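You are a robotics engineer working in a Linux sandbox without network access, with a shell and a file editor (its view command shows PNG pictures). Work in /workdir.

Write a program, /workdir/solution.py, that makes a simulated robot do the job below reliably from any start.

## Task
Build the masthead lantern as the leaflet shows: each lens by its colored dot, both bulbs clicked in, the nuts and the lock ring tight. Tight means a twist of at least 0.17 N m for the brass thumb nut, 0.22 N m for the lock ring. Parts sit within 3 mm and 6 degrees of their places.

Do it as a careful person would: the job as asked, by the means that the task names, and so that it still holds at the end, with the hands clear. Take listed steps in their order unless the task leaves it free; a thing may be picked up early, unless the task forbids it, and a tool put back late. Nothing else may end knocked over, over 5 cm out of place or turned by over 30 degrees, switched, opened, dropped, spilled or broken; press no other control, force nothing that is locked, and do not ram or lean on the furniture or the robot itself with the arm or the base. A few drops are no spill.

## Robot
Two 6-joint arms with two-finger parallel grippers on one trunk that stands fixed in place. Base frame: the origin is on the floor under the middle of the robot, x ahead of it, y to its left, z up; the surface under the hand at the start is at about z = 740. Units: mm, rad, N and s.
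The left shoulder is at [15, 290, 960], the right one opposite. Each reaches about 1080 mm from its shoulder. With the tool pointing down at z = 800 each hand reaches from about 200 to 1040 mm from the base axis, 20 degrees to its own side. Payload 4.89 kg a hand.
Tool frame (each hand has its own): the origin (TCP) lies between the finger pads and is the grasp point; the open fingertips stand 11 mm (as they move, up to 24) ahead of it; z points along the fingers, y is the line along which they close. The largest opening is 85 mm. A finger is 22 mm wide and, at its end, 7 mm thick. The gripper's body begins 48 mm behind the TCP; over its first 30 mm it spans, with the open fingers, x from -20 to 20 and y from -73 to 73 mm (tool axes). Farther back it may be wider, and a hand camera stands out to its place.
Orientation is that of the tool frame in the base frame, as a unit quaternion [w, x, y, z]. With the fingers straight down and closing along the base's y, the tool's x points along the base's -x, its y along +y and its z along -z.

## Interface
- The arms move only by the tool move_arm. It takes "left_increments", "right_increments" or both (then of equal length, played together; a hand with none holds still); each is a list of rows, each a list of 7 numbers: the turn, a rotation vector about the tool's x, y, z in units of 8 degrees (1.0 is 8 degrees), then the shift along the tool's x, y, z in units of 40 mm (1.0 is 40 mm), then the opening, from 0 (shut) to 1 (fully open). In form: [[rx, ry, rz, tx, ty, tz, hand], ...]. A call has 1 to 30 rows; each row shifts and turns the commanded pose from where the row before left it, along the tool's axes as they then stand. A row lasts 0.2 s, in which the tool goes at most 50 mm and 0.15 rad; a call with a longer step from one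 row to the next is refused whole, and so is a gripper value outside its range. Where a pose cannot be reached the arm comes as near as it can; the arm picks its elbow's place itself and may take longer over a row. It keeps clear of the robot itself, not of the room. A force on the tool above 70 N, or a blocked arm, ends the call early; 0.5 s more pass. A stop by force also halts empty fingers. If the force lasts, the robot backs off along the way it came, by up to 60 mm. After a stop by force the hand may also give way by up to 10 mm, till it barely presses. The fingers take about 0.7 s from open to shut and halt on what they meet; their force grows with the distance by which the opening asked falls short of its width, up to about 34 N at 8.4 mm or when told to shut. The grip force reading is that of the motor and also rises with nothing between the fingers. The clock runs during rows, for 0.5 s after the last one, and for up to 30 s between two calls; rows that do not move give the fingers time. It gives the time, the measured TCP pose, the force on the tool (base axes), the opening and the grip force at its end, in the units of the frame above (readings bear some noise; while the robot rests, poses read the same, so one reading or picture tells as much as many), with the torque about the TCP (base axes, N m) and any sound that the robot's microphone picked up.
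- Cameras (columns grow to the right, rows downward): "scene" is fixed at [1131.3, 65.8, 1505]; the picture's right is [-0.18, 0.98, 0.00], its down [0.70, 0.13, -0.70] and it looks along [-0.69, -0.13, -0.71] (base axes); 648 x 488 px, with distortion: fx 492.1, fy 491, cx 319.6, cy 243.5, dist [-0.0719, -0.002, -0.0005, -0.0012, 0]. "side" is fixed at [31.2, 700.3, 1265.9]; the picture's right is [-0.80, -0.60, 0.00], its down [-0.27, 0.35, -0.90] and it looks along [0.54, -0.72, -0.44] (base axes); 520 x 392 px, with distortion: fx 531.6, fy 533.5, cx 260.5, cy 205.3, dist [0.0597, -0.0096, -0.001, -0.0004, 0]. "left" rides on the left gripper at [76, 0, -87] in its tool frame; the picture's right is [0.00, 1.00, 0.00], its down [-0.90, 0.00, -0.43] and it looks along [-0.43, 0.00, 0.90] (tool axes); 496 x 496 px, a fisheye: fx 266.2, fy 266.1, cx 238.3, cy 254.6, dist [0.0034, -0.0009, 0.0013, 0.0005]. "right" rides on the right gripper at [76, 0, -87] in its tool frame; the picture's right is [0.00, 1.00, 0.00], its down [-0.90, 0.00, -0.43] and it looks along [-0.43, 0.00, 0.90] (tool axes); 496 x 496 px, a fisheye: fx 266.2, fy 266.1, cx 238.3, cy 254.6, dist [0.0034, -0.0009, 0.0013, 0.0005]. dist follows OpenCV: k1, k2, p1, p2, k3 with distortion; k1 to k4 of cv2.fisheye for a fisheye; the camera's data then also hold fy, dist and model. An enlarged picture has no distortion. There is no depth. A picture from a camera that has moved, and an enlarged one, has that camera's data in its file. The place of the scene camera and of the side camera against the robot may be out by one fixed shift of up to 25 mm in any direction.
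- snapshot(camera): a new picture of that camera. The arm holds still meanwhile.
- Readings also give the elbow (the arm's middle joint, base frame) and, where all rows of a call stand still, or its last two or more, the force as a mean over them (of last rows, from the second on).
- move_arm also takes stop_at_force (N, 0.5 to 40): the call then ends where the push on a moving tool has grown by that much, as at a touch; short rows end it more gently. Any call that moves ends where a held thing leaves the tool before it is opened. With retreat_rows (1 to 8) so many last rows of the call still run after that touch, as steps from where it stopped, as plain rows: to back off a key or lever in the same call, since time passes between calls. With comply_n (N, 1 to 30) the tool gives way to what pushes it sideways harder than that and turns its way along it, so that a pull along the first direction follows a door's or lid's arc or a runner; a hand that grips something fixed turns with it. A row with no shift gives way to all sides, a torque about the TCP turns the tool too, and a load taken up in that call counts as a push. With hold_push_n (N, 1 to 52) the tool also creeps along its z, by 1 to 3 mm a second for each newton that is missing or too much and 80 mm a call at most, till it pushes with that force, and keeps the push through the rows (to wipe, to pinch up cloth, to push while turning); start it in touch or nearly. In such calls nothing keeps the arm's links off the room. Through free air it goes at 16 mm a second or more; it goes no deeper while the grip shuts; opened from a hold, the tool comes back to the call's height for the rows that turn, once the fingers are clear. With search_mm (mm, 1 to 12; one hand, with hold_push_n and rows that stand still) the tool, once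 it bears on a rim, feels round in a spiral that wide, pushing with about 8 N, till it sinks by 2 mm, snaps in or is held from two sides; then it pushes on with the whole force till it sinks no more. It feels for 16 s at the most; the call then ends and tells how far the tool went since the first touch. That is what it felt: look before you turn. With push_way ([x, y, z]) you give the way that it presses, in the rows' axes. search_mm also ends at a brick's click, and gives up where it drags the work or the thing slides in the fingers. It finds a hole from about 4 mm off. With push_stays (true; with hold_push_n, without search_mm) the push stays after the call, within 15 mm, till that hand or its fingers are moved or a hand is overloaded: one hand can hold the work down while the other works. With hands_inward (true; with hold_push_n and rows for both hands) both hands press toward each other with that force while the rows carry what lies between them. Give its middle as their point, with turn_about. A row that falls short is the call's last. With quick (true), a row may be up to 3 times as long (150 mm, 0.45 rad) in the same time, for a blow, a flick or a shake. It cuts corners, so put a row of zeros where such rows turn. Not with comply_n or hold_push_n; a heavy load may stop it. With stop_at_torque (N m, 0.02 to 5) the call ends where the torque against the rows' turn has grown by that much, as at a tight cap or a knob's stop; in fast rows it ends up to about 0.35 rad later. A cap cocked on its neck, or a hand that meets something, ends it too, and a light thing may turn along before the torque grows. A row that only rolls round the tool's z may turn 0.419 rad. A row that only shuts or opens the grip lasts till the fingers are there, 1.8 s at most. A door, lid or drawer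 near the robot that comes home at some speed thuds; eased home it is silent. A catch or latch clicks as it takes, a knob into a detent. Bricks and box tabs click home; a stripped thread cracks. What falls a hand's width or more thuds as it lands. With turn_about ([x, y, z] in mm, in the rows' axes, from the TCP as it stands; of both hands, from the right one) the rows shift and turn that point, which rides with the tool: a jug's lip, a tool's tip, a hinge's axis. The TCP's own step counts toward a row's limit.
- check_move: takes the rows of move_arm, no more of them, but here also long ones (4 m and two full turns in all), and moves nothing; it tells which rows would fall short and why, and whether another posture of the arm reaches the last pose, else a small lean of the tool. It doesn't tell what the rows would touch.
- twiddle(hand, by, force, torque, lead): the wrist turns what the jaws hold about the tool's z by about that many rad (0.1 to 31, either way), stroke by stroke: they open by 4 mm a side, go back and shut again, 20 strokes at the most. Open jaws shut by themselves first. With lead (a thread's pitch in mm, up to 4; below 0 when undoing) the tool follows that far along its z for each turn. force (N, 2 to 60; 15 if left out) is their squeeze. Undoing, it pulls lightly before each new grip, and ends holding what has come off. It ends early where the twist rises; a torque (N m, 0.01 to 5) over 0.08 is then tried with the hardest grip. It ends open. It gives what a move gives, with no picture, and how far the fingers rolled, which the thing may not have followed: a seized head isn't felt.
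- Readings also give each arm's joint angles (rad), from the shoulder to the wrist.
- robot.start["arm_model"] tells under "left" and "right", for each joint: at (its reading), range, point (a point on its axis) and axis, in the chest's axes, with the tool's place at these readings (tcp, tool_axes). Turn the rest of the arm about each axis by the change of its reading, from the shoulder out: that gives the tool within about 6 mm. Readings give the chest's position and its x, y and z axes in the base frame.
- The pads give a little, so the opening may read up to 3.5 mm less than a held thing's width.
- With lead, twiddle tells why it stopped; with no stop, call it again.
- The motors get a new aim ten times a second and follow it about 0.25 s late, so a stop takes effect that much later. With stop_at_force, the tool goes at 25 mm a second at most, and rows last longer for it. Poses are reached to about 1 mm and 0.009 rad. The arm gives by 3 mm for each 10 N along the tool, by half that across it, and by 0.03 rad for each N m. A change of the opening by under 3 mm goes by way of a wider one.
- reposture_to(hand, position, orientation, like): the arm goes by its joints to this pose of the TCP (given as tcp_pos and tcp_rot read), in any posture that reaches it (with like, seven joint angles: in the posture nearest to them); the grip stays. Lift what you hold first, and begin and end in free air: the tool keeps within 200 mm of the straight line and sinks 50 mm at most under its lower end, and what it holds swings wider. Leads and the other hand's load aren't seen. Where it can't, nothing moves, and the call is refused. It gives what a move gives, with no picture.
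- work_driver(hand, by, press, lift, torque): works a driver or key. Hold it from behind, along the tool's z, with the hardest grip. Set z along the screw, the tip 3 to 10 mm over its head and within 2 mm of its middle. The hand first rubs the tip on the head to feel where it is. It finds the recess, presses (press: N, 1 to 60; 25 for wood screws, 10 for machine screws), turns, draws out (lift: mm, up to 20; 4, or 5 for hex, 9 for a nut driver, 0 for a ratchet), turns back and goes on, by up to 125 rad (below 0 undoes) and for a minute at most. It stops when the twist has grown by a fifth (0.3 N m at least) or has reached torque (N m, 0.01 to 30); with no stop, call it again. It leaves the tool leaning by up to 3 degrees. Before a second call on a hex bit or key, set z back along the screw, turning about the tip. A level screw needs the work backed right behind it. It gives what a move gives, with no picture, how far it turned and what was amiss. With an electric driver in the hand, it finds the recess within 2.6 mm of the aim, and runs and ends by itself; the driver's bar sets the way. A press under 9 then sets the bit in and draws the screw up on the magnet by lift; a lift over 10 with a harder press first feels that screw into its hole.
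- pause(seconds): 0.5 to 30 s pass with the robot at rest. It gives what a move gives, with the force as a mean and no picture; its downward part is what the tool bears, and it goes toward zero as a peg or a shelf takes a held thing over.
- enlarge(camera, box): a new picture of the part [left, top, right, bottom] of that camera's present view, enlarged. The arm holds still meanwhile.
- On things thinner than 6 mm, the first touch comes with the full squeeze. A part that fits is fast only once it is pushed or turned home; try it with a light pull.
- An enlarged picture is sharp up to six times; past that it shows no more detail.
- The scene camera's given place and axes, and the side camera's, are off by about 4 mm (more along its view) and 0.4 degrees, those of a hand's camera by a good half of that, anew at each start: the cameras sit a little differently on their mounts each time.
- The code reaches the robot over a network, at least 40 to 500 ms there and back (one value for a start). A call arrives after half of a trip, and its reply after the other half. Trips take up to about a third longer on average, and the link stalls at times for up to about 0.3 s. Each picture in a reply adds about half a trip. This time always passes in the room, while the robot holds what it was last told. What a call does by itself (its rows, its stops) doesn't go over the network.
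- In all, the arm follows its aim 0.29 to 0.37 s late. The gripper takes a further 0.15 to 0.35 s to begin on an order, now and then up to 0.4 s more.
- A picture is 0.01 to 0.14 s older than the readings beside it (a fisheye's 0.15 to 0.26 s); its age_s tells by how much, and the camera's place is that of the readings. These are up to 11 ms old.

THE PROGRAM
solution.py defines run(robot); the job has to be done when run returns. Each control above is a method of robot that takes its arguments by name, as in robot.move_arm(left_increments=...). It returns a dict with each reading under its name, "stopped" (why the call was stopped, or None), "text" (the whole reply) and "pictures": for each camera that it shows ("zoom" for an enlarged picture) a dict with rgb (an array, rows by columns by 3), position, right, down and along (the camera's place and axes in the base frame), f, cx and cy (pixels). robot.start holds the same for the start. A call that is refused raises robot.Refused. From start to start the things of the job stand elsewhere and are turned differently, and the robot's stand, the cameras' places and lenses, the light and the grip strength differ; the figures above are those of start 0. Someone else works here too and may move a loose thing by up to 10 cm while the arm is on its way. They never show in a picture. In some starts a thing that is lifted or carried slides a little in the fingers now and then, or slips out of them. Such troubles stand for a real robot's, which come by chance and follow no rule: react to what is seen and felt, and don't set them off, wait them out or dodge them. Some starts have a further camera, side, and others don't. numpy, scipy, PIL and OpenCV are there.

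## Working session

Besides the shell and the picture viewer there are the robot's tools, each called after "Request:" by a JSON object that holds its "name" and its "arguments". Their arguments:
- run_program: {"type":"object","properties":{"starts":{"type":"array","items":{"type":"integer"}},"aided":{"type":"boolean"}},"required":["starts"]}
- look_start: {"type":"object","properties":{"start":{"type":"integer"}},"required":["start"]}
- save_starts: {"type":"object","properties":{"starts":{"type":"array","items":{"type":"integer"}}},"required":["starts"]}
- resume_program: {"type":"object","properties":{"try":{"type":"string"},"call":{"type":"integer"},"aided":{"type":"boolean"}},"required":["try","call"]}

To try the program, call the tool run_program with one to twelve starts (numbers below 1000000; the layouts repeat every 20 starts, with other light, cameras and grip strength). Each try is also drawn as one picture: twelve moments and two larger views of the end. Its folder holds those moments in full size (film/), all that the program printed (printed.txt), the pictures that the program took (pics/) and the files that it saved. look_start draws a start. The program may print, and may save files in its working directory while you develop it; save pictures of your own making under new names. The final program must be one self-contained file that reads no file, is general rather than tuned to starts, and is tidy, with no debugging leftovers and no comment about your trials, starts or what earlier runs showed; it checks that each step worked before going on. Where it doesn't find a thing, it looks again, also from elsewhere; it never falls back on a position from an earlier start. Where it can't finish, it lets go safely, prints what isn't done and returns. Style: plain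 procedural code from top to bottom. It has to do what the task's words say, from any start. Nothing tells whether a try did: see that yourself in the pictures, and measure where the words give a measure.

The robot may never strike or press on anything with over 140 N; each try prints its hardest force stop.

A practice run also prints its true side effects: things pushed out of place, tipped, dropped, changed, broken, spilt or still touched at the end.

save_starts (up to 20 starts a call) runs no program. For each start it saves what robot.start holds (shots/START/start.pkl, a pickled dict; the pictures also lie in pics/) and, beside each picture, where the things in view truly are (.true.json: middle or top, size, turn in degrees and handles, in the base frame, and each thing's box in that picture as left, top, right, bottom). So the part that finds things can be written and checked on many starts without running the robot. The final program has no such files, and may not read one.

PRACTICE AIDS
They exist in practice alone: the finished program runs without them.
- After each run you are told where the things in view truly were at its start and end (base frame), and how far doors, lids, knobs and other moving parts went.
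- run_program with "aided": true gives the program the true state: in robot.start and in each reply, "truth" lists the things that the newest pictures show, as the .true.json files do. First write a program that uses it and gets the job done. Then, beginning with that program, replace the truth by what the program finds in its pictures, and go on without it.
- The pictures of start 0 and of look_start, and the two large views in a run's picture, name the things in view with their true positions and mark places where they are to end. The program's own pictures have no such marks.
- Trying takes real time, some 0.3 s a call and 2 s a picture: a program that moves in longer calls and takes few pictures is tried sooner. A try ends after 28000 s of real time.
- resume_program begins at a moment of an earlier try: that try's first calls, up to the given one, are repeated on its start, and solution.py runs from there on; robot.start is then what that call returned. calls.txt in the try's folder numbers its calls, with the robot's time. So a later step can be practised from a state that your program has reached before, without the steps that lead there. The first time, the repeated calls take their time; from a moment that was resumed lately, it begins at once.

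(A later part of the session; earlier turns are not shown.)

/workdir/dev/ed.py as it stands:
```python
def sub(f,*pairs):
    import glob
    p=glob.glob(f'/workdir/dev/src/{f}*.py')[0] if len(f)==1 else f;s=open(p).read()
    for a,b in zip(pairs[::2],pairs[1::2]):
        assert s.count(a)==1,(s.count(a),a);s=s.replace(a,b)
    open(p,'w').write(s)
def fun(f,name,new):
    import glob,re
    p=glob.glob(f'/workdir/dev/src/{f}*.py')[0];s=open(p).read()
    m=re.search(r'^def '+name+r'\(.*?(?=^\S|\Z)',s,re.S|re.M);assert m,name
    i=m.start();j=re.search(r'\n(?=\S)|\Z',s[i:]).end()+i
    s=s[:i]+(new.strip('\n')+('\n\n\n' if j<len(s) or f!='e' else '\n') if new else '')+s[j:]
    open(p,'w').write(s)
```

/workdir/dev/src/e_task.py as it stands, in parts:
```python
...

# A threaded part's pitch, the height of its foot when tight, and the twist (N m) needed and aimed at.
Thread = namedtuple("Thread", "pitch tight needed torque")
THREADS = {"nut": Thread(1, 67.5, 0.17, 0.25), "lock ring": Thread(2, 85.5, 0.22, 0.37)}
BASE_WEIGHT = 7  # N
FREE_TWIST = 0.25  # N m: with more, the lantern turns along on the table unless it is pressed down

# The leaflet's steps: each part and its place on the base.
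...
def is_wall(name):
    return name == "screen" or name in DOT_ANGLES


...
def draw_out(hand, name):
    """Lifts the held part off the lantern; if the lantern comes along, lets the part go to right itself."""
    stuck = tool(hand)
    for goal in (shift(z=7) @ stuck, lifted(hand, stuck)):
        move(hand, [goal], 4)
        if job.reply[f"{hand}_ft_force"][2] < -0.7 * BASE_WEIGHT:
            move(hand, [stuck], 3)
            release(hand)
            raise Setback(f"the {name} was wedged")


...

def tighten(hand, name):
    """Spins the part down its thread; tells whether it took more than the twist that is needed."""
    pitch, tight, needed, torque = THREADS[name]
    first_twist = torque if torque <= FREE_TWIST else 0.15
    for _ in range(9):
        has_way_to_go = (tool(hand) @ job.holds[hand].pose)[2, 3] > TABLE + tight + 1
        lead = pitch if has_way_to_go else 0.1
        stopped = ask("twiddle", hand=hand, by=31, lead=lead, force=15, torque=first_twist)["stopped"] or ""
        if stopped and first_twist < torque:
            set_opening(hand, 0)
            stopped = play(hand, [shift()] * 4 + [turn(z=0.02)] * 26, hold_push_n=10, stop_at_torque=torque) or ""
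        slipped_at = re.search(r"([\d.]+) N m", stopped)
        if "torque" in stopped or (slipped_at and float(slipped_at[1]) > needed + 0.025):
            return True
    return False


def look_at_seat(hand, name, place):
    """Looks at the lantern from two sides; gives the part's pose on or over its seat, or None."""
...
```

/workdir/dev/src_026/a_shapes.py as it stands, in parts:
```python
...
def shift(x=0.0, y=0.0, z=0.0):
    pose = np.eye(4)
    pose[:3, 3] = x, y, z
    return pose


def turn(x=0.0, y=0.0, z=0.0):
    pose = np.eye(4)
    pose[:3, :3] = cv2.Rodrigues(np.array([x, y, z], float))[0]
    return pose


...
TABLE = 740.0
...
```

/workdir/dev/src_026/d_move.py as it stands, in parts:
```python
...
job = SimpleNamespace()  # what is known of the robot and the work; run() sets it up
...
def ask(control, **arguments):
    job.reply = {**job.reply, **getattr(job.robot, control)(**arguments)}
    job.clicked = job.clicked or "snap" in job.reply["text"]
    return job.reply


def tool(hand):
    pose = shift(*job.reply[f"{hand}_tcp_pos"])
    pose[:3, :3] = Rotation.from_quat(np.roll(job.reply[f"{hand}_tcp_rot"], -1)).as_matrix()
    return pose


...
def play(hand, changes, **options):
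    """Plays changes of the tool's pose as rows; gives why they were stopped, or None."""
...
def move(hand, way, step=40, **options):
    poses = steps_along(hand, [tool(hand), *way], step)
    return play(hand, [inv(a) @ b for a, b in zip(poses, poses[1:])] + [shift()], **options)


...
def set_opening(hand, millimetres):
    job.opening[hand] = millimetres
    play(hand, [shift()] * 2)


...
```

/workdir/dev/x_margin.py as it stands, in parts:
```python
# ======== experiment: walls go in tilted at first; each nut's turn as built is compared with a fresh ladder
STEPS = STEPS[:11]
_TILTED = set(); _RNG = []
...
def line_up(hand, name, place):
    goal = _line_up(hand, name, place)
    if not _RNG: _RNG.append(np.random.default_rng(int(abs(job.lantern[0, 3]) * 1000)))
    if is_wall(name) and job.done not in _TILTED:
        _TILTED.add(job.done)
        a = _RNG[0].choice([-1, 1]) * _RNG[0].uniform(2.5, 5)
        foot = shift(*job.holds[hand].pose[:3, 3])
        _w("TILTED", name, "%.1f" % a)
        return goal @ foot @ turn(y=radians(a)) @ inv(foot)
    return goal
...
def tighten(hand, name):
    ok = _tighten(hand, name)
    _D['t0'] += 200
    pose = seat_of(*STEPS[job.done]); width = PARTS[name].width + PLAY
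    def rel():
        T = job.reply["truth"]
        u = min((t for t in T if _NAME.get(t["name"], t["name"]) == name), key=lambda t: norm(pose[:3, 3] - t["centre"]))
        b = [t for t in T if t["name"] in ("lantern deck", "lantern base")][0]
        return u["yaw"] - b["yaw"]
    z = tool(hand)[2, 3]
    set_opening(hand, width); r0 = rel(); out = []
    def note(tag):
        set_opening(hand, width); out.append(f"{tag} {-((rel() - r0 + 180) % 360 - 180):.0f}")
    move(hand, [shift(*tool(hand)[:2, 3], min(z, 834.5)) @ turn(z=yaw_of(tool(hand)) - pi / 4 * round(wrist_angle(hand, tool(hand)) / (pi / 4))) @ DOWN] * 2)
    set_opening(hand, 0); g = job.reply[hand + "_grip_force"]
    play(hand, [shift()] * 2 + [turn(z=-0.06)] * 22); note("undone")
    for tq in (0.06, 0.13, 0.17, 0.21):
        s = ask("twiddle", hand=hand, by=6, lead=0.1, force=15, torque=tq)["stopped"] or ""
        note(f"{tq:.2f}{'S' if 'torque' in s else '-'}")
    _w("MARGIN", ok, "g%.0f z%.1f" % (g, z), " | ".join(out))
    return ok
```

Request:
{"name": "run_program", "arguments": {"starts": [47,72,75,76,77,78,79,106,109,110], "aided": true}}

```text
start 47: the program ran to its end; ended at 2420 s after 553 calls; force stops 0; side effects: none; picture: runs/027_start47/film.png
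truly, at the start (base frame, mm): lantern base middle [612.0, 108.0, 779.0], turned -62.0 degrees; light screen middle [412.0, 216.0, 764.0], turned -103.0 degrees; light screen middle [697.0, -87.0, 764.0], turned -5.0 degrees; light screen middle [451.0, -99.0, 764.0], turned 124.0 degrees; red lens middle [534.0, 261.0, 764.0], turned -84.0 degrees; green lens middle [411.0, 471.0, 764.0], turned -153.0 degrees; white lens middle [441.0, 345.0, 764.0], turned 171.0 degrees; lantern deck middle [579.0, 404.0, 763.0], turned 130.0 degrees; seal ring middle [611.0, -61.0, 744.0], turned -173.0 degrees; lens dome middle [677.0, -293.0, 760.0], turned 131.0 degrees; wide bulb middle [675.0, -123.0, 758.0], turned -84.0 degrees; slim bulb middle [467.0, -290.0, 759.0], turned 111.0 degrees; brass thumb nut middle [428.0, -13.0, 748.0], turned 175.0 degrees; brass thumb nut middle [396.0, -66.0, 748.0], turned 124.0 degrees; brass thumb nut middle [452.0, -199.0, 748.0], turned -18.0 degrees; lock ring middle [792.0, -65.0, 752.0], turned 153.0 degrees
truly, at the end (base frame, mm): lantern base middle [610.0, 112.0, 779.0], turned -66.0 degrees; light screen middle [609.0, 154.0, 778.0], turned 91.0 degrees; light screen middle [572.0, 94.0, 778.0], turned -156.0 degrees; light screen middle [640.0, 83.0, 778.0], turned -43.0 degrees; red lens middle [603.0, 67.0, 778.0], turned -98.0 degrees; green lens middle [572.0, 135.0, 778.0], turned 148.0 degrees; white lens middle [647.0, 128.0, 778.0], turned 23.0 degrees; lantern deck middle [610.0, 111.0, 825.0], turned -66.0 degrees; seal ring middle [611.0, -61.0, 744.0], turned -173.0 degrees; lens dome middle [677.0, -293.0, 760.0], turned 131.0 degrees; wide bulb middle [610.0, 112.0, 779.0], turned -118.0 degrees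; slim bulb middle [467.0, -290.0, 759.0], turned 111.0 degrees; brass thumb nut middle [653.0, 70.0, 816.0], turned -179.0 degrees; brass thumb nut middle [555.0, 87.0, 816.0], turned 47.0 degrees; brass thumb nut middle [608.0, 172.0, 816.0], turned -23.0 degrees; lock ring middle [792.0, -65.0, 752.0], turned 153.0 degrees
The lantern is built.

start 72: the program ran to its end; ended at 1709 s after 572 calls; force stops 0; side effects: none; picture: runs/027_start72/film.png
truly, at the start (base frame, mm): lantern base middle [628.0, 158.0, 779.0], turned 10.0 degrees; light screen middle [368.0, 105.0, 764.0], turned -138.0 degrees; light screen middle [416.0, 43.0, 764.0], turned -7.0 degrees; light screen middle [713.0, -120.0, 764.0], turned -35.0 degrees; red lens middle [474.0, 240.0, 764.0], turned 77.0 degrees; green lens middle [424.0, 490.0, 764.0], turned 179.0 degrees; white lens middle [488.0, 109.0, 764.0], turned 167.0 degrees; lantern deck middle [560.0, 433.0, 763.0], turned 156.0 degrees; seal ring middle [617.0, 18.0, 744.0], turned -99.0 degrees; lens dome middle [646.0, -60.0, 760.0], turned 168.0 degrees; wide bulb middle [656.0, -145.0, 758.0], turned 163.0 degrees; slim bulb middle [443.0, -146.0, 759.0], turned 0.0 degrees; brass thumb nut middle [414.0, 165.0, 748.0], turned 121.0 degrees; brass thumb nut middle [461.0, -28.0, 748.0], turned 153.0 degrees; brass thumb nut middle [393.0, -11.0, 748.0], turned -14.0 degrees; lock ring middle [637.0, -239.0, 752.0], turned -79.0 degrees
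truly, at the end (base frame, mm): lantern base middle [624.0, 156.0, 779.0], turned 15.0 degrees; light screen middle [658.0, 181.0, 778.0], turned 38.0 degrees; light screen middle [635.0, 116.0, 778.0], turned -75.0 degrees; light screen middle [583.0, 161.0, 778.0], turned 173.0 degrees; red lens middle [667.0, 141.0, 778.0], turned -19.0 degrees; green lens middle [595.0, 122.0, 778.0], turned -132.0 degrees; white lens middle [614.0, 194.0, 778.0], turned 105.0 degrees; lantern deck middle [625.0, 155.0, 825.0], turned 15.0 degrees; seal ring middle [617.0, 18.0, 744.0], turned -99.0 degrees; lens dome middle [646.0, -60.0, 760.0], turned 168.0 degrees; wide bulb middle [624.0, 156.0, 779.0], turned 172.0 degrees; slim bulb middle [443.0, -146.0, 759.0], turned 0.0 degrees; brass thumb nut middle [565.0, 163.0, 816.0], turned 101.0 degrees; brass thumb nut middle [672.0, 192.0, 816.0], turned 164.0 degrees; brass thumb nut middle [640.0, 98.0, 816.0], turned -34.0 degrees; lock ring middle [637.0, -239.0, 752.0], turned -79.0 degrees
The lantern is built.

start 75: the program ran to its end; ended at 1651 s after 617 calls; force stops 0; side effects: none; picture: runs/027_start75/film.png
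truly, at the start (base frame, mm): lantern base middle [547.0, 220.0, 779.0], turned -23.0 degrees; light screen middle [354.0, -83.0, 764.0], turned 25.0 degrees; light screen middle [489.0, -11.0, 778.0], turned -144.0 degrees; light screen middle [429.0, -158.0, 764.0], turned -77.0 degrees; red lens middle [544.0, 347.0, 764.0], turned -87.0 degrees; green lens middle [387.0, 442.0, 764.0], turned 25.0 degrees; white lens middle [387.0, 319.0, 764.0], turned -163.0 degrees; lantern deck middle [538.0, 491.0, 763.0], turned -4.0 degrees; seal ring middle [604.0, 50.0, 744.0], turned -80.0 degrees; lens dome middle [591.0, -87.0, 760.0], turned 98.0 degrees; wide bulb middle [626.0, -6.0, 758.0], turned -66.0 degrees; slim bulb middle [430.0, -234.0, 759.0], turned 22.0 degrees; brass thumb nut middle [398.0, 173.0, 748.0], turned 28.0 degrees; brass thumb nut middle [319.0, 115.0, 748.0], turned -97.0 degrees; brass thumb nut middle [359.0, -59.0, 748.0], turned 102.0 degrees; lock ring middle [614.0, -198.0, 752.0], turned 105.0 degrees
truly, at the end (base frame, mm): lantern base middle [545.0, 225.0, 779.0], turned -27.0 degrees; light screen middle [587.0, 221.0, 778.0], turned -4.0 degrees; light screen middle [517.0, 256.0, 778.0], turned 129.0 degrees; light screen middle [526.0, 187.0, 778.0], turned -117.0 degrees; red lens middle [567.0, 186.0, 778.0], turned -60.0 degrees; green lens middle [500.0, 219.0, 778.0], turned -173.0 degrees; white lens middle [565.0, 260.0, 778.0], turned 61.0 degrees; lantern deck middle [545.0, 225.0, 825.0], turned -27.0 degrees; seal ring middle [604.0, 50.0, 744.0], turned -80.0 degrees; lens dome middle [591.0, -87.0, 760.0], turned 98.0 degrees; wide bulb middle [545.0, 225.0, 779.0], turned -64.0 degrees; slim bulb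 middle [430.0, -234.0, 759.0], turned 22.0 degrees; brass thumb nut middle [505.0, 270.0, 816.0], turned 8.0 degrees; brass thumb nut middle [518.0, 171.0, 816.0], turned -119.0 degrees; brass thumb nut middle [604.0, 220.0, 816.0], turned 84.0 degrees; lock ring middle [614.0, -198.0, 752.0], turned 105.0 degrees
The lantern is built.

start 76: the program ran to its end; ended at 1811 s after 605 calls; force stops 0; side effects: none; picture: runs/027_start76/film.png
truly, at the start (base frame, mm): lantern base middle [588.0, 185.0, 779.0], turned 92.0 degrees; light screen middle [721.0, 166.0, 764.0], turned 40.0 degrees; light screen middle [452.0, -86.0, 764.0], turned -156.0 degrees; light screen middle [426.0, -138.0, 764.0], turned -21.0 degrees; red lens middle [681.0, 351.0, 764.0], turned -19.0 degrees; green lens middle [417.0, 467.0, 764.0], turned 48.0 degrees; white lens middle [456.0, 386.0, 764.0], turned -90.0 degrees; lantern deck middle [475.0, 642.0, 763.0], turned -130.0 degrees; seal ring middle [630.0, 23.0, 744.0], turned -178.0 degrees; lens dome middle [726.0, 38.0, 760.0], turned 92.0 degrees; wide bulb middle [453.0, -44.0, 758.0], turned 93.0 degrees; slim bulb middle [511.0, -216.0, 759.0], turned -103.0 degrees; brass thumb nut middle [408.0, 82.0, 748.0], turned 148.0 degrees; brass thumb nut middle [399.0, 0.0, 748.0], turned 164.0 degrees; brass thumb nut middle [453.0, 5.0, 748.0], turned -164.0 degrees; lock ring middle [663.0, -180.0, 752.0], turned 28.0 degrees
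truly, at the end (base frame, mm): lantern base middle [586.0, 187.0, 779.0], turned 93.0 degrees; light screen middle [568.0, 225.0, 778.0], turned 116.0 degrees; light screen middle [573.0, 148.0, 778.0], turned -109.0 degrees; light screen middle [628.0, 189.0, 778.0], turned 3.0 degrees; red lens middle [608.0, 226.0, 778.0], turned 60.0 degrees; green lens middle [613.0, 152.0, 778.0], turned -53.0 degrees; white lens middle [545.0, 185.0, 778.0], turned -177.0 degrees; lantern deck middle [586.0, 187.0, 825.0], turned 94.0 degrees; seal ring middle [630.0, 23.0, 744.0], turned -178.0 degrees; lens dome middle [726.0, 38.0, 760.0], turned 92.0 degrees; wide bulb middle [586.0, 187.0, 779.0], turned 139.0 degrees; slim bulb middle [511.0, -216.0, 759.0], turned -103.0 degrees; brass thumb nut middle [560.0, 241.0, 816.0], turned 127.0 degrees; brass thumb nut middle [646.0, 191.0, 816.0], turned 145.0 degrees; brass thumb nut middle [566.0, 131.0, 816.0], turned 174.0 degrees; lock ring middle [663.0, -180.0, 752.0], turned 28.0 degrees
The lantern is built.

start 77: the program ran to its end; ended at 1773 s after 571 calls; force stops 0; side effects: none; picture: runs/027_start77/film.png
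truly, at the start (base frame, mm): lantern base middle [612.0, 103.0, 779.0], turned 89.0 degrees; light screen middle [435.0, -174.0, 764.0], turned 170.0 degrees; light screen middle [755.0, -236.0, 764.0], turned -34.0 degrees; light screen middle [510.0, -266.0, 764.0], turned -61.0 degrees; red lens middle [677.0, 264.0, 764.0], turned 81.0 degrees; green lens middle [478.0, 508.0, 764.0], turned 58.0 degrees; white lens middle [454.0, 301.0, 764.0], turned 58.0 degrees; lantern deck middle [671.0, 441.0, 763.0], turned -19.0 degrees; seal ring middle [665.0, -21.0, 744.0], turned -19.0 degrees; lens dome middle [742.0, -129.0, 760.0], turned -121.0 degrees; wide bulb middle [504.0, -35.0, 758.0], turned -83.0 degrees; slim bulb middle [609.0, -306.0, 759.0], turned 171.0 degrees; brass thumb nut middle [480.0, 69.0, 748.0], turned -128.0 degrees; brass thumb nut middle [464.0, -108.0, 748.0], turned 10.0 degrees; brass thumb nut middle [406.0, -89.0, 748.0], turned -65.0 degrees; lock ring middle [679.0, -225.0, 752.0], turned -92.0 degrees
truly, at the end (base frame, mm): lantern base middle [611.0, 106.0, 779.0], turned 88.0 degrees; light screen middle [594.0, 68.0, 778.0], turned -116.0 degrees; light screen middle [596.0, 145.0, 778.0], turned 109.0 degrees; light screen middle [653.0, 104.0, 778.0], turned -1.0 degrees; red lens middle [637.0, 143.0, 778.0], turned 55.0 degrees; green lens middle [635.0, 68.0, 778.0], turned -58.0 degrees; white lens middle [571.0, 108.0, 778.0], turned 178.0 degrees; lantern deck middle [610.0, 106.0, 825.0], turned 88.0 degrees; seal ring middle [665.0, -21.0, 744.0], turned -19.0 degrees; lens dome middle [742.0, -129.0, 760.0], turned -121.0 degrees; wide bulb middle [611.0, 106.0, 779.0], turned -84.0 degrees; slim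 bulb middle [609.0, -306.0, 759.0], turned 171.0 degrees; brass thumb nut middle [590.0, 162.0, 816.0], turned -150.0 degrees; brass thumb nut middle [671.0, 104.0, 816.0], turned -11.0 degrees; brass thumb nut middle [586.0, 51.0, 816.0], turned -84.0 degrees; lock ring middle [679.0, -225.0, 752.0], turned -92.0 degrees
The lantern is built.

start 78: the program ran to its end; ended at 1885 s after 550 calls; force stops 0; side effects: none; picture: runs/027_start78/film.png
truly, at the start (base frame, mm): lantern base middle [598.0, 148.0, 779.0], turned -65.0 degrees; light screen middle [337.0, -187.0, 764.0], turned -63.0 degrees; light screen middle [319.0, 140.0, 764.0], turned -128.0 degrees; light screen middle [620.0, -236.0, 764.0], turned -69.0 degrees; red lens middle [551.0, 328.0, 764.0], turned 115.0 degrees; green lens middle [321.0, 223.0, 764.0], turned 17.0 degrees; white lens middle [417.0, 238.0, 764.0], turned 114.0 degrees; lantern deck middle [473.0, 484.0, 763.0], turned 138.0 degrees; seal ring middle [690.0, -2.0, 744.0], turned 118.0 degrees; lens dome middle [589.0, -84.0, 760.0], turned 37.0 degrees; wide bulb middle [392.0, -191.0, 758.0], turned -3.0 degrees; slim bulb middle [381.0, -279.0, 759.0], turned -41.0 degrees; brass thumb nut middle [468.0, 87.0, 748.0], turned -97.0 degrees; brass thumb nut middle [410.0, -66.0, 748.0], turned -102.0 degrees; brass thumb nut middle [334.0, -147.0, 748.0], turned -54.0 degrees; lock ring middle [688.0, -132.0, 752.0], turned -105.0 degrees
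truly, at the end (base frame, mm): lantern base middle [596.0, 151.0, 779.0], turned -67.0 degrees; light screen middle [625.0, 122.0, 778.0], turned -44.0 degrees; light screen middle [557.0, 135.0, 778.0], turned -155.0 degrees; light screen middle [595.0, 193.0, 778.0], turned 91.0 degrees; red lens middle [586.0, 107.0, 778.0], turned -102.0 degrees; green lens middle [559.0, 176.0, 778.0], turned 146.0 degrees; white lens middle [633.0, 168.0, 778.0], turned 24.0 degrees; lantern deck middle [596.0, 151.0, 825.0], turned -67.0 degrees; seal ring middle [690.0, -2.0, 744.0], turned 118.0 degrees; lens dome middle [589.0, -84.0, 760.0], turned 37.0 degrees; wide bulb middle [596.0, 151.0, 779.0], turned -5.0 degrees; slim bulb middle [381.0, -279.0, 759.0], turned -41.0 degrees; brass thumb nut middle [541.0, 128.0, 816.0], turned -156.0 degrees; brass thumb nut middle [639.0, 109.0, 816.0], turned -69.0 degrees; brass thumb nut middle [595.0, 211.0, 816.0], turned -73.0 degrees; lock ring middle [688.0, -132.0, 752.0], turned -105.0 degrees
The lantern is built.

start 79: the program ran to its end; ended at 2054 s after 640 calls; force stops 0; side effects: none; picture: runs/027_start79/film.png
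truly, at the start (base frame, mm): lantern base middle [467.0, 223.0, 779.0], turned 122.0 degrees; light screen middle [494.0, -174.0, 764.0], turned 75.0 degrees; light screen middle [478.0, 123.0, 744.0], turned -174.0 degrees; light screen middle [264.0, -6.0, 764.0], turned -79.0 degrees; red lens middle [384.0, 402.0, 764.0], turned 102.0 degrees; green lens middle [372.0, 526.0, 764.0], turned -162.0 degrees; white lens middle [318.0, 285.0, 764.0], turned 15.0 degrees; lantern deck middle [499.0, 602.0, 763.0], turned 106.0 degrees; seal ring middle [579.0, 79.0, 744.0], turned 2.0 degrees; lens dome middle [547.0, -28.0, 760.0], turned -156.0 degrees; wide bulb middle [556.0, -119.0, 758.0], turned -20.0 degrees; slim bulb middle [289.0, -106.0, 759.0], turned 33.0 degrees; brass thumb nut middle [308.0, 108.0, 748.0], turned 65.0 degrees; brass thumb nut middle [345.0, 59.0, 748.0], turned 58.0 degrees; brass thumb nut middle [327.0, -22.0, 748.0], turned -1.0 degrees; lock ring middle [661.0, -85.0, 752.0], turned 23.0 degrees
truly, at the end (base frame, mm): lantern base middle [467.0, 224.0, 779.0], turned 122.0 degrees; light screen middle [433.0, 248.0, 778.0], turned 145.0 degrees; light screen middle [474.0, 182.0, 778.0], turned -80.0 degrees; light screen middle [503.0, 246.0, 778.0], turned 34.0 degrees; red lens middle [470.0, 269.0, 778.0], turned 87.0 degrees; green lens middle [508.0, 205.0, 778.0], turned -24.0 degrees; white lens middle [433.0, 202.0, 778.0], turned -148.0 degrees; lantern deck middle [467.0, 224.0, 825.0], turned 122.0 degrees; seal ring middle [579.0, 79.0, 744.0], turned 2.0 degrees; lens dome middle [547.0, -28.0, 760.0], turned -156.0 degrees; wide bulb middle [467.0, 224.0, 779.0], turned -18.0 degrees; slim bulb middle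 [289.0, -106.0, 759.0], turned 33.0 degrees; brass thumb nut middle [518.0, 255.0, 816.0], turned 45.0 degrees; brass thumb nut middle [419.0, 259.0, 816.0], turned 36.0 degrees; brass thumb nut middle [477.0, 165.0, 816.0], turned -24.0 degrees; lock ring middle [661.0, -85.0, 752.0], turned 23.0 degrees
The lantern is built.

start 106: the program ran to its end; ended at 1792 s after 608 calls; force stops 0; side effects: none; picture: runs/027_start106/film.png
truly, at the start (base frame, mm): lantern base middle [465.0, 163.0, 779.0], turned 49.0 degrees; light screen middle [524.0, -231.0, 764.0], turned -138.0 degrees; light screen middle [627.0, 148.0, 764.0], turned 139.0 degrees; light screen middle [334.0, -74.0, 764.0], turned 2.0 degrees; red lens middle [436.0, 358.0, 764.0], turned -119.0 degrees; green lens middle [292.0, 528.0, 764.0], turned -51.0 degrees; white lens middle [318.0, 263.0, 764.0], turned 6.0 degrees; lantern deck middle [494.0, 517.0, 763.0], turned 169.0 degrees; seal ring middle [541.0, -16.0, 744.0], turned -171.0 degrees; lens dome middle [624.0, -85.0, 760.0], turned 60.0 degrees; wide bulb middle [343.0, 17.0, 758.0], turned 41.0 degrees; slim bulb middle [358.0, -171.0, 759.0], turned -97.0 degrees; brass thumb nut middle [296.0, 9.0, 748.0], turned 65.0 degrees; brass thumb nut middle [282.0, 55.0, 748.0], turned -98.0 degrees; brass thumb nut middle [275.0, -58.0, 748.0], turned 35.0 degrees; lock ring middle [607.0, -227.0, 752.0], turned -157.0 degrees
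truly, at the end (base frame, mm): lantern base middle [464.0, 163.0, 779.0], turned 49.0 degrees; light screen middle [476.0, 203.0, 778.0], turned 72.0 degrees; light screen middle [496.0, 136.0, 778.0], turned -39.0 degrees; light screen middle [426.0, 144.0, 778.0], turned -153.0 degrees; red lens middle [506.0, 176.0, 778.0], turned 17.0 degrees; green lens middle [460.0, 118.0, 778.0], turned -95.0 degrees; white lens middle [433.0, 190.0, 778.0], turned 140.0 degrees; lantern deck middle [464.0, 163.0, 825.0], turned 49.0 degrees; seal ring middle [541.0, -16.0, 744.0], turned -171.0 degrees; lens dome middle [624.0, -85.0, 760.0], turned 60.0 degrees; wide bulb middle [464.0, 163.0, 779.0], turned 42.0 degrees; slim bulb middle [358.0, -171.0, 759.0], turned -97.0 degrees; brass thumb nut middle [482.0, 220.0, 816.0], turned 41.0 degrees; brass thumb nut middle [509.0, 124.0, 816.0], turned -90.0 degrees; brass thumb nut middle [410.0, 136.0, 816.0], turned 25.0 degrees; lock ring middle [607.0, -227.0, 752.0], turned -157.0 degrees
The lantern is built.

start 109: the program ran to its end; ended at 2118 s after 596 calls; force stops 0; side effects: none; picture: runs/027_start109/film.png
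truly, at the start (base frame, mm): lantern base middle [500.0, 187.0, 779.0], turned 14.0 degrees; light screen middle [661.0, -57.0, 764.0], turned 109.0 degrees; light screen middle [602.0, -217.0, 764.0], turned 177.0 degrees; light screen middle [536.0, -266.0, 764.0], turned 81.0 degrees; red lens middle [342.0, 312.0, 764.0], turned -81.0 degrees; green lens middle [337.0, 446.0, 764.0], turned -173.0 degrees; white lens middle [334.0, 203.0, 764.0], turned 161.0 degrees; lantern deck middle [474.0, 471.0, 763.0], turned 157.0 degrees; seal ring middle [582.0, 22.0, 744.0], turned -67.0 degrees; lens dome middle [673.0, 81.0, 760.0], turned -33.0 degrees; wide bulb middle [418.0, -34.0, 758.0], turned 86.0 degrees; slim bulb middle [392.0, -214.0, 759.0], turned -36.0 degrees; brass thumb nut middle [471.0, 70.0, 748.0], turned -88.0 degrees; brass thumb nut middle [341.0, 83.0, 748.0], turned -48.0 degrees; brass thumb nut middle [368.0, -1.0, 748.0], turned -46.0 degrees; lock ring middle [616.0, -148.0, 752.0], turned -29.0 degrees
truly, at the end (base frame, mm): lantern base middle [499.0, 186.0, 779.0], turned 14.0 degrees; light screen middle [457.0, 192.0, 778.0], turned 171.0 degrees; light screen middle [533.0, 210.0, 778.0], turned 37.0 degrees; light screen middle [509.0, 145.0, 778.0], turned -77.0 degrees; red lens middle [541.0, 170.0, 778.0], turned -20.0 degrees; green lens middle [470.0, 152.0, 778.0], turned -132.0 degrees; white lens middle [490.0, 225.0, 778.0], turned 103.0 degrees; lantern deck middle [499.0, 186.0, 825.0], turned 13.0 degrees; seal ring middle [582.0, 22.0, 744.0], turned -67.0 degrees; lens dome middle [673.0, 81.0, 760.0], turned -33.0 degrees; wide bulb middle [499.0, 186.0, 779.0], turned 86.0 degrees; slim bulb middle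 [392.0, -214.0, 759.0], turned -36.0 degrees; brass thumb nut middle [547.0, 222.0, 816.0], turned 142.0 degrees; brass thumb nut middle [439.0, 195.0, 816.0], turned -49.0 degrees; brass thumb nut middle [513.0, 128.0, 816.0], turned -40.0 degrees; lock ring middle [616.0, -148.0, 752.0], turned -29.0 degrees
The lantern is built.

start 110: the program ran to its end; ended at 2218 s after 684 calls; force stops 0; side effects: none; picture: runs/027_start110/film.png
truly, at the start (base frame, mm): lantern base middle [502.0, 86.0, 779.0], turned -90.0 degrees; light screen middle [306.0, -156.0, 764.0], turned -31.0 degrees; light screen middle [360.0, -7.0, 764.0], turned 136.0 degrees; light screen middle [359.0, -252.0, 764.0], turned 50.0 degrees; red lens middle [430.0, 217.0, 764.0], turned 60.0 degrees; green lens middle [280.0, 250.0, 764.0], turned -176.0 degrees; white lens middle [337.0, 263.0, 764.0], turned -5.0 degrees; lantern deck middle [481.0, 451.0, 763.0], turned 179.0 degrees; seal ring middle [626.0, 45.0, 744.0], turned -79.0 degrees; lens dome middle [317.0, 88.0, 760.0], turned -141.0 degrees; wide bulb middle [409.0, -318.0, 758.0], turned 172.0 degrees; slim bulb middle [403.0, -357.0, 759.0], turned -45.0 degrees; brass thumb nut middle [344.0, -23.0, 748.0], turned 23.0 degrees; brass thumb nut middle [345.0, -75.0, 748.0], turned 10.0 degrees; brass thumb nut middle [297.0, -106.0, 748.0], turned 89.0 degrees; lock ring middle [592.0, -229.0, 752.0], turned 84.0 degrees
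truly, at the end (base frame, mm): lantern base middle [498.0, 89.0, 779.0], turned -95.0 degrees; light screen middle [456.0, 92.0, 778.0], turned 175.0 degrees; light screen middle [517.0, 126.0, 778.0], turned 62.0 degrees; light screen middle [510.0, 48.0, 778.0], turned -73.0 degrees; red lens middle [469.0, 54.0, 778.0], turned -130.0 degrees; green lens middle [476.0, 127.0, 778.0], turned 119.0 degrees; white lens middle [539.0, 85.0, 778.0], turned -6.0 degrees; lantern deck middle [498.0, 88.0, 825.0], turned -95.0 degrees; seal ring middle [626.0, 45.0, 744.0], turned -79.0 degrees; lens dome middle [317.0, 88.0, 760.0], turned -141.0 degrees; wide bulb middle [498.0, 89.0, 779.0], turned 107.0 degrees; slim bulb middle [403.0, -357.0, 759.0], turned -45.0 degrees; brass thumb nut middle [515.0, 32.0, 816.0], turned -14.0 degrees; brass thumb nut middle [438.0, 94.0, 816.0], turned -17.0 degrees; brass thumb nut middle [526.0, 142.0, 816.0], turned 66.0 degrees; lock ring middle [592.0, -229.0, 752.0], turned 84.0 degrees
The lantern is built.
```

```bash
cd /workdir; grep -H MARGIN runs/027*/log.txt | sed 's/runs.027_start//; s/.log.txt:MARGIN//'; ./sm 027 | cut -c1-160
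```

```text
106 True g28 z832.8 undone -67 | 0.06S -28 | 0.13S -14 | 0.17S -9 | 0.21S -3
106 True g28 z837.9 undone -68 | 0.06S -37 | 0.13S -18 | 0.17S -9 | 0.21S -4
106 True g28 z838.0 undone -55 | 0.06S -32 | 0.13S -16 | 0.17S -9 | 0.21S -5
109 True g22 z835.7 undone -69 | 0.06S -28 | 0.13S -16 | 0.17S -10 | 0.21S -4
109 True g22 z837.9 undone -38 | 0.06S -27 | 0.13S -17 | 0.17S -11 | 0.21S -4
109 True g22 z832.7 undone -1 | 0.06S -1 | 0.13S -1 | 0.17S -1 | 0.21S -1
110 True g21 z836.5 undone -1 | 0.06S -1 | 0.13S -2 | 0.17S -1 | 0.21S -1
110 True g21 z835.2 undone -0 | 0.06S -0 | 0.13S -0 | 0.17S -0 | 0.21S -0
110 True g21 z832.3 undone -58 | 0.06S -56 | 0.13S -45 | 0.17S -36 | 0.21S -32
47 True g20 z832.7 undone -0 | 0.06S -0 | 0.13S -0 | 0.17S -0 | 0.21S -1
47 True g22 z835.9 undone -55 | 0.06S -36 | 0.13S -15 | 0.17S -6 | 0.21S -1
47 True g21 z832.3 undone -1 | 0.06S -1 | 0.13S -1 | 0.17S -1 | 0.21- 2
72 True g36 z837.7 undone -75 | 0.06S -29 | 0.13S -18 | 0.17S -14 | 0.21S -10
72 True g35 z835.7 undone -61 | 0.06S -30 | 0.13S -18 | 0.17S -14 | 0.21S -9
72 True g36 z837.7 undone -75 | 0.06S -21 | 0.13S -10 | 0.17S -3 | 0.21S 1
75 True g27 z838.1 undone -71 | 0.06S -30 | 0.13S -18 | 0.17S -13 | 0.21S -9
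75 True g27 z836.9 undone -56 | 0.06S -32 | 0.13S -18 | 0.17S -13 | 0.21S -8
75 True g27 z836.9 undone -70 | 0.06S -34 | 0.13S -19 | 0.17S -14 | 0.21S -8
76 True g21 z839.1 undone -55 | 0.06S -25 | 0.13S -14 | 0.17S -10 | 0.21S -3
76 True g20 z836.3 undone -41 | 0.06S -26 | 0.13S -16 | 0.17S -11 | 0.21S -4
76 True g21 z836.6 undone -71 | 0.06S -32 | 0.13S -16 | 0.17S -10 | 0.21S -5
77 True g21 z836.2 undone -70 | 0.06S -28 | 0.13S -17 | 0.17S -12 | 0.21S -4
77 True g22 z836.5 undone -73 | 0.06S -28 | 0.13S -14 | 0.17S -10 | 0.21S -5
77 True g22 z836.5 undone -57 | 0.06S -29 | 0.13S -15 | 0.17S -11 | 0.21S -6
78 True g21 z837.4 undone -1 | 0.06S -1 | 0.13S -1 | 0.17S -1 | 0.21S -1
78 True g21 z836.0 undone -1 | 0.06S -1 | 0.13S -1 | 0.17S -1 | 0.21S -1
78 True g21 z835.5 undone -74 | 0.06S -25 | 0.13S -10 | 0.17S -4 | 0.21S 3
79 True g29 z836.3 undone -57 | 0.06S -30 | 0.13S -19 | 0.17S -14 | 0.21S -9
79 True g30 z836.4 undone -72 | 0.06S -33 | 0.13S -18 | 0.17S -15 | 0.21S -10
79 True g29 z836.9 undone -57 | 0.06S -30 | 0.13S -18 | 0.17S -10 | 0.21S -4
== 027_start106 END t 1791.9 cpu 40
  11: The lantern is built.
== 027_start109 END t 2117.8 cpu 44
  11: The lantern is built.
== 027_start110 END t 2218.3 cpu 48
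  3: the screen was wedged.
  7: the deck slipped out of the fingers.
  9: the fingers did not close on the nut.
  11: The lantern is built.
== 027_start47 END t 2420.3 cpu 40
  11: The lantern is built.
== 027_start72 END t 1708.5 cpu 45
  1: the screen was wedged.
  3: the screen was wedged.
  6: the white lens is not where it was seen.
  11: The lantern is built.
== 027_start75 END t 1651.0 cpu 44
  0: the fingers did not close on the wide bulb.
  11: The lantern is built.
== 027_start76 END t 1810.8 cpu 47
  1: the screen slipped out of the fingers.
  6: the white lens is not where it was seen.
  11: The lantern is built.
== 027_start77 END t 1772.6 cpu 41
  11: The lantern is built.
== 027_start78 END t 1884.6 cpu 43
  11: The lantern is built.
== 027_start79 END t 2054.0 cpu 42
  11: The lantern is built.
```

```bash
cd /workdir; for s in 72 110; do grep -B14 -A12 "was wedged" runs/027_start$s/log.txt | grep -v -E "FIT|VIEW|servo" | cut -c1-150; echo ==========; done | head -90
```

```text
136 t247 insert/insert/press l [635.6 116.5 842.6] y100.2 F [-2.0, 4.6, 3.1] Mz -0.01 w 2.8  
137 t253 insert/insert/press l [635.5 116.5 838.8] y100.2 F [-1.0, 3.7, 4.0] Mz -0.02 w 2.8  
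138 t259 insert/insert/press l [635.6 116.7 836.6] y100.1 F [-1.9, 4.4, 4.6] Mz 0.0 w 2.8  
139 t264 insert/insert/press l [635.7 116.3 834.9] y100.2 F [-2.5, 4.8, 5.6] Mz -0.03 w 2.8  
140 t269 insert/insert/press l [635.8 116.  833.4] y100.1 F [-2.9, 2.9, 3.6] Mz -0.07 w 2.8  
141 t274 insert/insert/press l [636.  116.  831.7] y100.1 F [-3.1, 3.7, 5.3] Mz 0.0 w 2.8  
142 t276 insert/draw_out/move l [635.3 115.1 834.5] y100.1 F [0.7, -1.3, -7.6] Mz -0.01 w 2.8  
143 t277 insert/draw_out/move l [636.  116.5 832.4] y100.1 F [1.1, 0.7, -5.6] Mz 0.02 w 2.8  
144 t279 draw_out/release/set_opening l [636.  116.7 832.5] y100.1 F [-0.1, -0.2, -0.3] Mz 0.02 w 14.0  
   MOVED light screen [636.0, 116.0, 807.0] -80.0 -> [635.0, 117.0, 778.0] -76.0 0
145 t282 draw_out/release/move l [636.3 113.3 868.3] y100.1 F [-0.8, -0.2, -0.8] Mz 0.01 w 14.0  
PRINT Setback: the screen was wedged.
146 t288 look_at_seat/travel/move l [563.1 126.2 946. ] y-79.3 F [0.1, 0.3, 0.6] Mz -0.02 w 14.0  
149 t292 look_at_seat/travel/move l [700.6 150.6 944.5] y-79.8 F [-0.1, -0.2, 0.3] Mz -0.02 w 14.0  
152 t300 push_home/travel/move l [634.3 121.3 862.3] y104.5 F [-0.5, -0.7, -0.7] Mz 0.01 w 14.0  
--
238 t493 insert/approach/move r [582.7 161.6 876.3] y-7.5 F [-0.5, 0.2, 0.7] Mz 0.0 w 3.0  
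241 t502 insert/insert/press r [584.6 163.1 839.1] y-7.5 F [3.0, -1.3, 2.5] Mz -0.01 w 3.0  
242 t508 insert/insert/press r [584.6 162.8 834.2] y-7.5 F [4.0, -0.6, 3.4] Mz 0.02 w 3.0  
243 t513 insert/insert/press r [584.8 163.1 832.2] y-7.5 F [2.8, -1.0, 4.9] Mz 0.04 w 3.0  
244 t518 insert/insert/press r [584.6 163.  830.7] y-7.5 F [4.0, -1.7, 5.6] Mz 0.04 w 3.0  
245 t523 insert/insert/press r [584.6 163.2 829.2] y-7.5 F [3.8, -1.2, 3.6] Mz 0.0 w 3.0  
246 t527 insert/insert/press r [584.6 163.  827.8] y-7.5 F [3.8, -2.5, 5.0] Mz -0.02 w 3.0  
247 t528 insert/draw_out/move r [583.3 163.2 829.8] y-7.5 F [-0.4, 0.7, -7.2] Mz 0.0 w 3.0  
248 t530 insert/draw_out/move r [584.4 163.  829. ] y-7.5 F [-0.6, -0.4, -6.1] Mz 0.02 w 3.0  
249 t532 draw_out/release/set_opening r [584.5 163.  829.3] y-7.5 F [0.1, 0.0, 0.2] Mz 0.01 w 13.6  
   MOVED light screen [583.0, 163.0, 803.0] 172.0 -> [583.0, 162.0, 778.0] 170.0 0
250 t534 draw_out/release/move r [582.  163.2 865.2] y-7.5 F [0.0, -0.5, 0.3] Mz -0.02 w 13.6  
PRINT Setback: the screen was wedged.
251 t536 look_at_seat/travel/move r [634.6  84.8 945.1] y-7.9 F [0.8, 0.5, 0.6] Mz 0.01 w 13.6  
254 t540 look_at_seat/travel/move r [655.6 224.7 945.3] y-8.5 F [-0.7, 1.1, -0.2] Mz 0.02 w 13.6  
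257 t544 push_home/travel/move r [587.2 163.  860.9] y-9.4 F [-0.5, -0.5, -0.7] Mz -0.03 w 13.6  
258 t548 close_on/approach/move r [586.  160.9 807.7] y-9.4 F [-0.4, -1.4, 0.1] Mz -0.01 w 13.6  
==========
234 t412 insert/insert/press r [514.  116.1 847.9] y-113.6 F [-3.6, -5.3, 3.1] Mz 0.02 w 2.9  
235 t419 insert/insert/press r [514.  116.2 844.5] y-113.6 F [-3.0, -3.5, 3.3] Mz 0.0 w 3.2  
236 t425 insert/insert/press r [514.1 116.6 842.5] y-113.6 F [-3.4, -5.2, 3.7] Mz 0.02 w 3.2  
237 t430 insert/insert/press r [514.1 116.7 839.8] y-113.6 F [-2.8, -5.3, 4.2] Mz 0.03 w 2.6  
238 t436 insert/insert/press r [514.  116.7 836.5] y-113.6 F [-3.2, -5.5, 3.2] Mz 0.02 w 3.1  
239 t441 insert/insert/press r [514.1 116.7 832.5] y-113.6 F [-3.5, -5.5, 3.6] Mz 0.05 w 2.8  
240 t442 insert/draw_out/move r [515.3 118.6 835.8] y-113.6 F [-0.1, -0.1, -6.9] Mz -0.02 w 2.8  
   MOVED light screen [456.0, 90.0, 778.0] 177.0 -> [458.0, 93.0, 779.0] 177.0 1
241 t444 insert/draw_out/move r [514.8 116.8 836.3] y-113.6 F [1.3, 3.9, -0.1] Mz 0.01 w 2.8  
242 t446 draw_out/release/set_opening r [515.1 116.8 836.8] y-113.6 F [-0.1, 0.5, -0.5] Mz 0.01 w 13.9  
   MOVED light screen [519.0, 126.0, 810.0] 66.0 -> [519.0, 126.0, 778.0] 64.0 0
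243 t448 draw_out/release/move r [513.7 118.7 868.9] y-113.6 F [0.7, -0.2, -0.9] Mz -0.01 w 13.9  
PRINT Setback: the screen was wedged.
244 t454 look_at_seat/travel/move r [572.1  73.5 944.3] y66.0 F [0.0, -0.1, -0.3] Mz -0.01 w 13.9  
247 t457 look_at_seat/travel/move r [442.4 133.  944.6] y66.4 F [-0.6, -0.4, -0.4] Mz 0.02 w 13.9  
250 t461 push_home/travel/move r [518.3 126.1 861.9] y64.4 F [0.5, -1.1, -0.3] Mz -0.01 w 13.9  
251 t464 close_on/approach/move r [518.6 118.7 809. ] y63.9 F [-0.1, -0.1, -0.7] Mz -0.03 w 13.9  
==========
```

```bash
cd /workdir; grep -h " tighten " runs/02[0-7]*/log.txt | grep -o "STOP.*\['fing" | sed 's/[0-9]\.[0-9]*/N/' | sort | uniq -c;  grep -h " tighten " runs/02[0-5]*/log.txt | grep -o "STOP stopped.*" | sed 's/row [0-9]*/row/; s/left\|right/h/' | sort | uniq -c; grep -n "FREE_TWIST\|\.torque\|\.needed" dev/src/*.py
```

```text
      2 STOP it turns too hard, or the strokes slip, at about N N m ['fing
      1 STOP the grip shut on nothing ['fing
      1 STOP the jaws are shut, and hold nothing ['fing
    324 STOP the twist at the wrist rose to the torque asked for ['fing
     34 STOP stopped in row (h hand): the torque grew by the amount asked; the commanded pose is now the measured one 
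dev/src/e_task.py:20:FREE_TWIST = 0.25  # N m: with more, the lantern turns along on the table unless it is pressed down
dev/src/e_task.py:505:    first_twist = torque if torque <= FREE_TWIST else 0.15
```

```bash
cd /workdir; ./py - <<'EOF'
from ed import *
sub('e','''            move(hand, [stuck], 3)
''','''            move(hand, [shift(z=-4) @ stuck], 3)
''',
'''# A threaded part's pitch, the height of its foot when tight, and the twist (N m) needed and aimed at.
Thread = namedtuple("Thread", "pitch tight needed torque")
THREADS = {"nut": Thread(1, 67.5, 0.17, 0.25), "lock ring": Thread(2, 85.5, 0.22, 0.37)}
BASE_WEIGHT = 7  # N
FREE_TWIST = 0.25  # N m: with more, the lantern turns along on the table unless it is pressed down
''','''# A threaded part's pitch and the height of its foot when tight; then the twists (N m): the one that
# is needed, the one that ends the spinning down and the one that ends the last turn.
Thread = namedtuple("Thread", "pitch tight needed spin last")
THREADS = {"nut": Thread(1, 67.5, 0.17, 0.25, 0.29), "lock ring": Thread(2, 85.5, 0.22, 0.15, 0.37)}
BASE_WEIGHT = 7  # N
''')
fun('e','tighten','''
def tighten(hand, name):
    """Spins the part down its thread; tells whether it took more than the twist that is needed.

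    During the last turn the hand presses down, so that the lantern does not turn along on the table.
    """
    pitch, tight, needed, spin, last = THREADS[name]
    for _ in range(9):
        has_way_to_go = (tool(hand) @ job.holds[hand].pose)[2, 3] > TABLE + tight + 1
        lead = pitch if has_way_to_go else 0.1
        if spun := ask("twiddle", hand=hand, by=31, lead=lead, force=15, torque=spin)["stopped"]:
            twists = [spin] if "torque" in spun else [float(twist) for twist in re.findall(r"([\\d.]+) N m", spun)]
            set_opening(hand, 0)
            turned = play(hand, [shift()] * 4 + [turn(z=0.02)] * 26, hold_push_n=10, stop_at_torque=last) or ""
            if "torque" in turned or any(twist > needed + 0.025 for twist in twists):
                return True
    return False
''')
EOF
sed -i 's/^STEPS = STEPS\[:11\]$//; s/    ok = _tighten(hand, name)/    ok = _tighten(hand, name)\n    if name != "nut": return ok/; s/    _w("MARGIN"/    ask("twiddle", hand=hand, by=3, lead=0.1, force=15, torque=0.25)\n    _w("MARGIN"/' dev/x_margin.py
# this time the round parts and the deck go in tilted or off-centre at first
python3 - <<'EOF'
s=open('/workdir/dev/x_margin.py').read()
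s=s.replace('if is_wall(name) and job.done not in _TILTED:','if job.done not in _TILTED and job.done not in (2,3,4,5,8,9):')
open('/workdir/dev/x_margin.py','w').write(s)
EOF
dev/build.sh dev/x_margin.py; sed -n '/^def draw_out/,/^def look_at_seat/p' dev/src/e_task.py
```

```text
1451 solution.py
def draw_out(hand, name):
    """Lifts the held part off the lantern; if the lantern comes along, lets the part go to right itself."""
    stuck = tool(hand)
    for goal in (shift(z=7) @ stuck, lifted(hand, stuck)):
        move(hand, [goal], 4)
        if job.reply[f"{hand}_ft_force"][2] < -0.7 * BASE_WEIGHT:
            move(hand, [shift(z=-4) @ stuck], 3)
            release(hand)
            raise Setback(f"the {name} was wedged")


def insert(hand, name, place):
    """Pushes the held part down on its seat; if it stops short, draws it out and lines it up anew."""
    part = PARTS[name]
    depth = part.entry + 5 - part.seat
    for attempt in range(3):
        goal = line_up(hand, name, place)
        move(hand, [lifted(hand, goal)], 15)
        job.clicked, job.was_inserted = False, True
        try:
            approach(hand, shift(z=depth) @ goal, job.holds[hand].pose[:3, 3])
        except Setback:
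            pass
        else:
            for options in [{}] + [{"search_mm": 3}] * (attempt > 0):
                press(hand, part.force, tool(hand)[2, 3] - goal[2, 3], **options)
                if job.clicked if name.endswith("bulb") else -3.6 < tool(hand)[2, 3] - goal[2, 3] < 2.3:
                    return
        draw_out(hand, name)
    raise Setback(f"the {name} does not go down on its seat")


def tighten(hand, name):
    """Spins the part down its thread; tells whether it took more than the twist that is needed.

    During the last turn the hand presses down, so that the lantern does not turn along on the table.
    """
    pitch, tight, needed, spin, last = THREADS[name]
    for _ in range(9):
        has_way_to_go = (tool(hand) @ job.holds[hand].pose)[2, 3] > TABLE + tight + 1
        lead = pitch if has_way_to_go else 0.1
        if spun := ask("twiddle", hand=hand, by=31, lead=lead, force=15, torque=spin)["stopped"]:
            twists = [spin] if "torque" in spun else [float(twist) for twist in re.findall(r"([\d.]+) N m", spun)]
            set_opening(hand, 0)
            turned = play(hand, [shift()] * 4 + [turn(z=0.02)] * 26, hold_push_n=10, stop_at_torque=last) or ""
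            if "torque" in turned or any(twist > needed + 0.025 for twist in twists):
                return True
    return False


def look_at_seat(hand, name, place):
```

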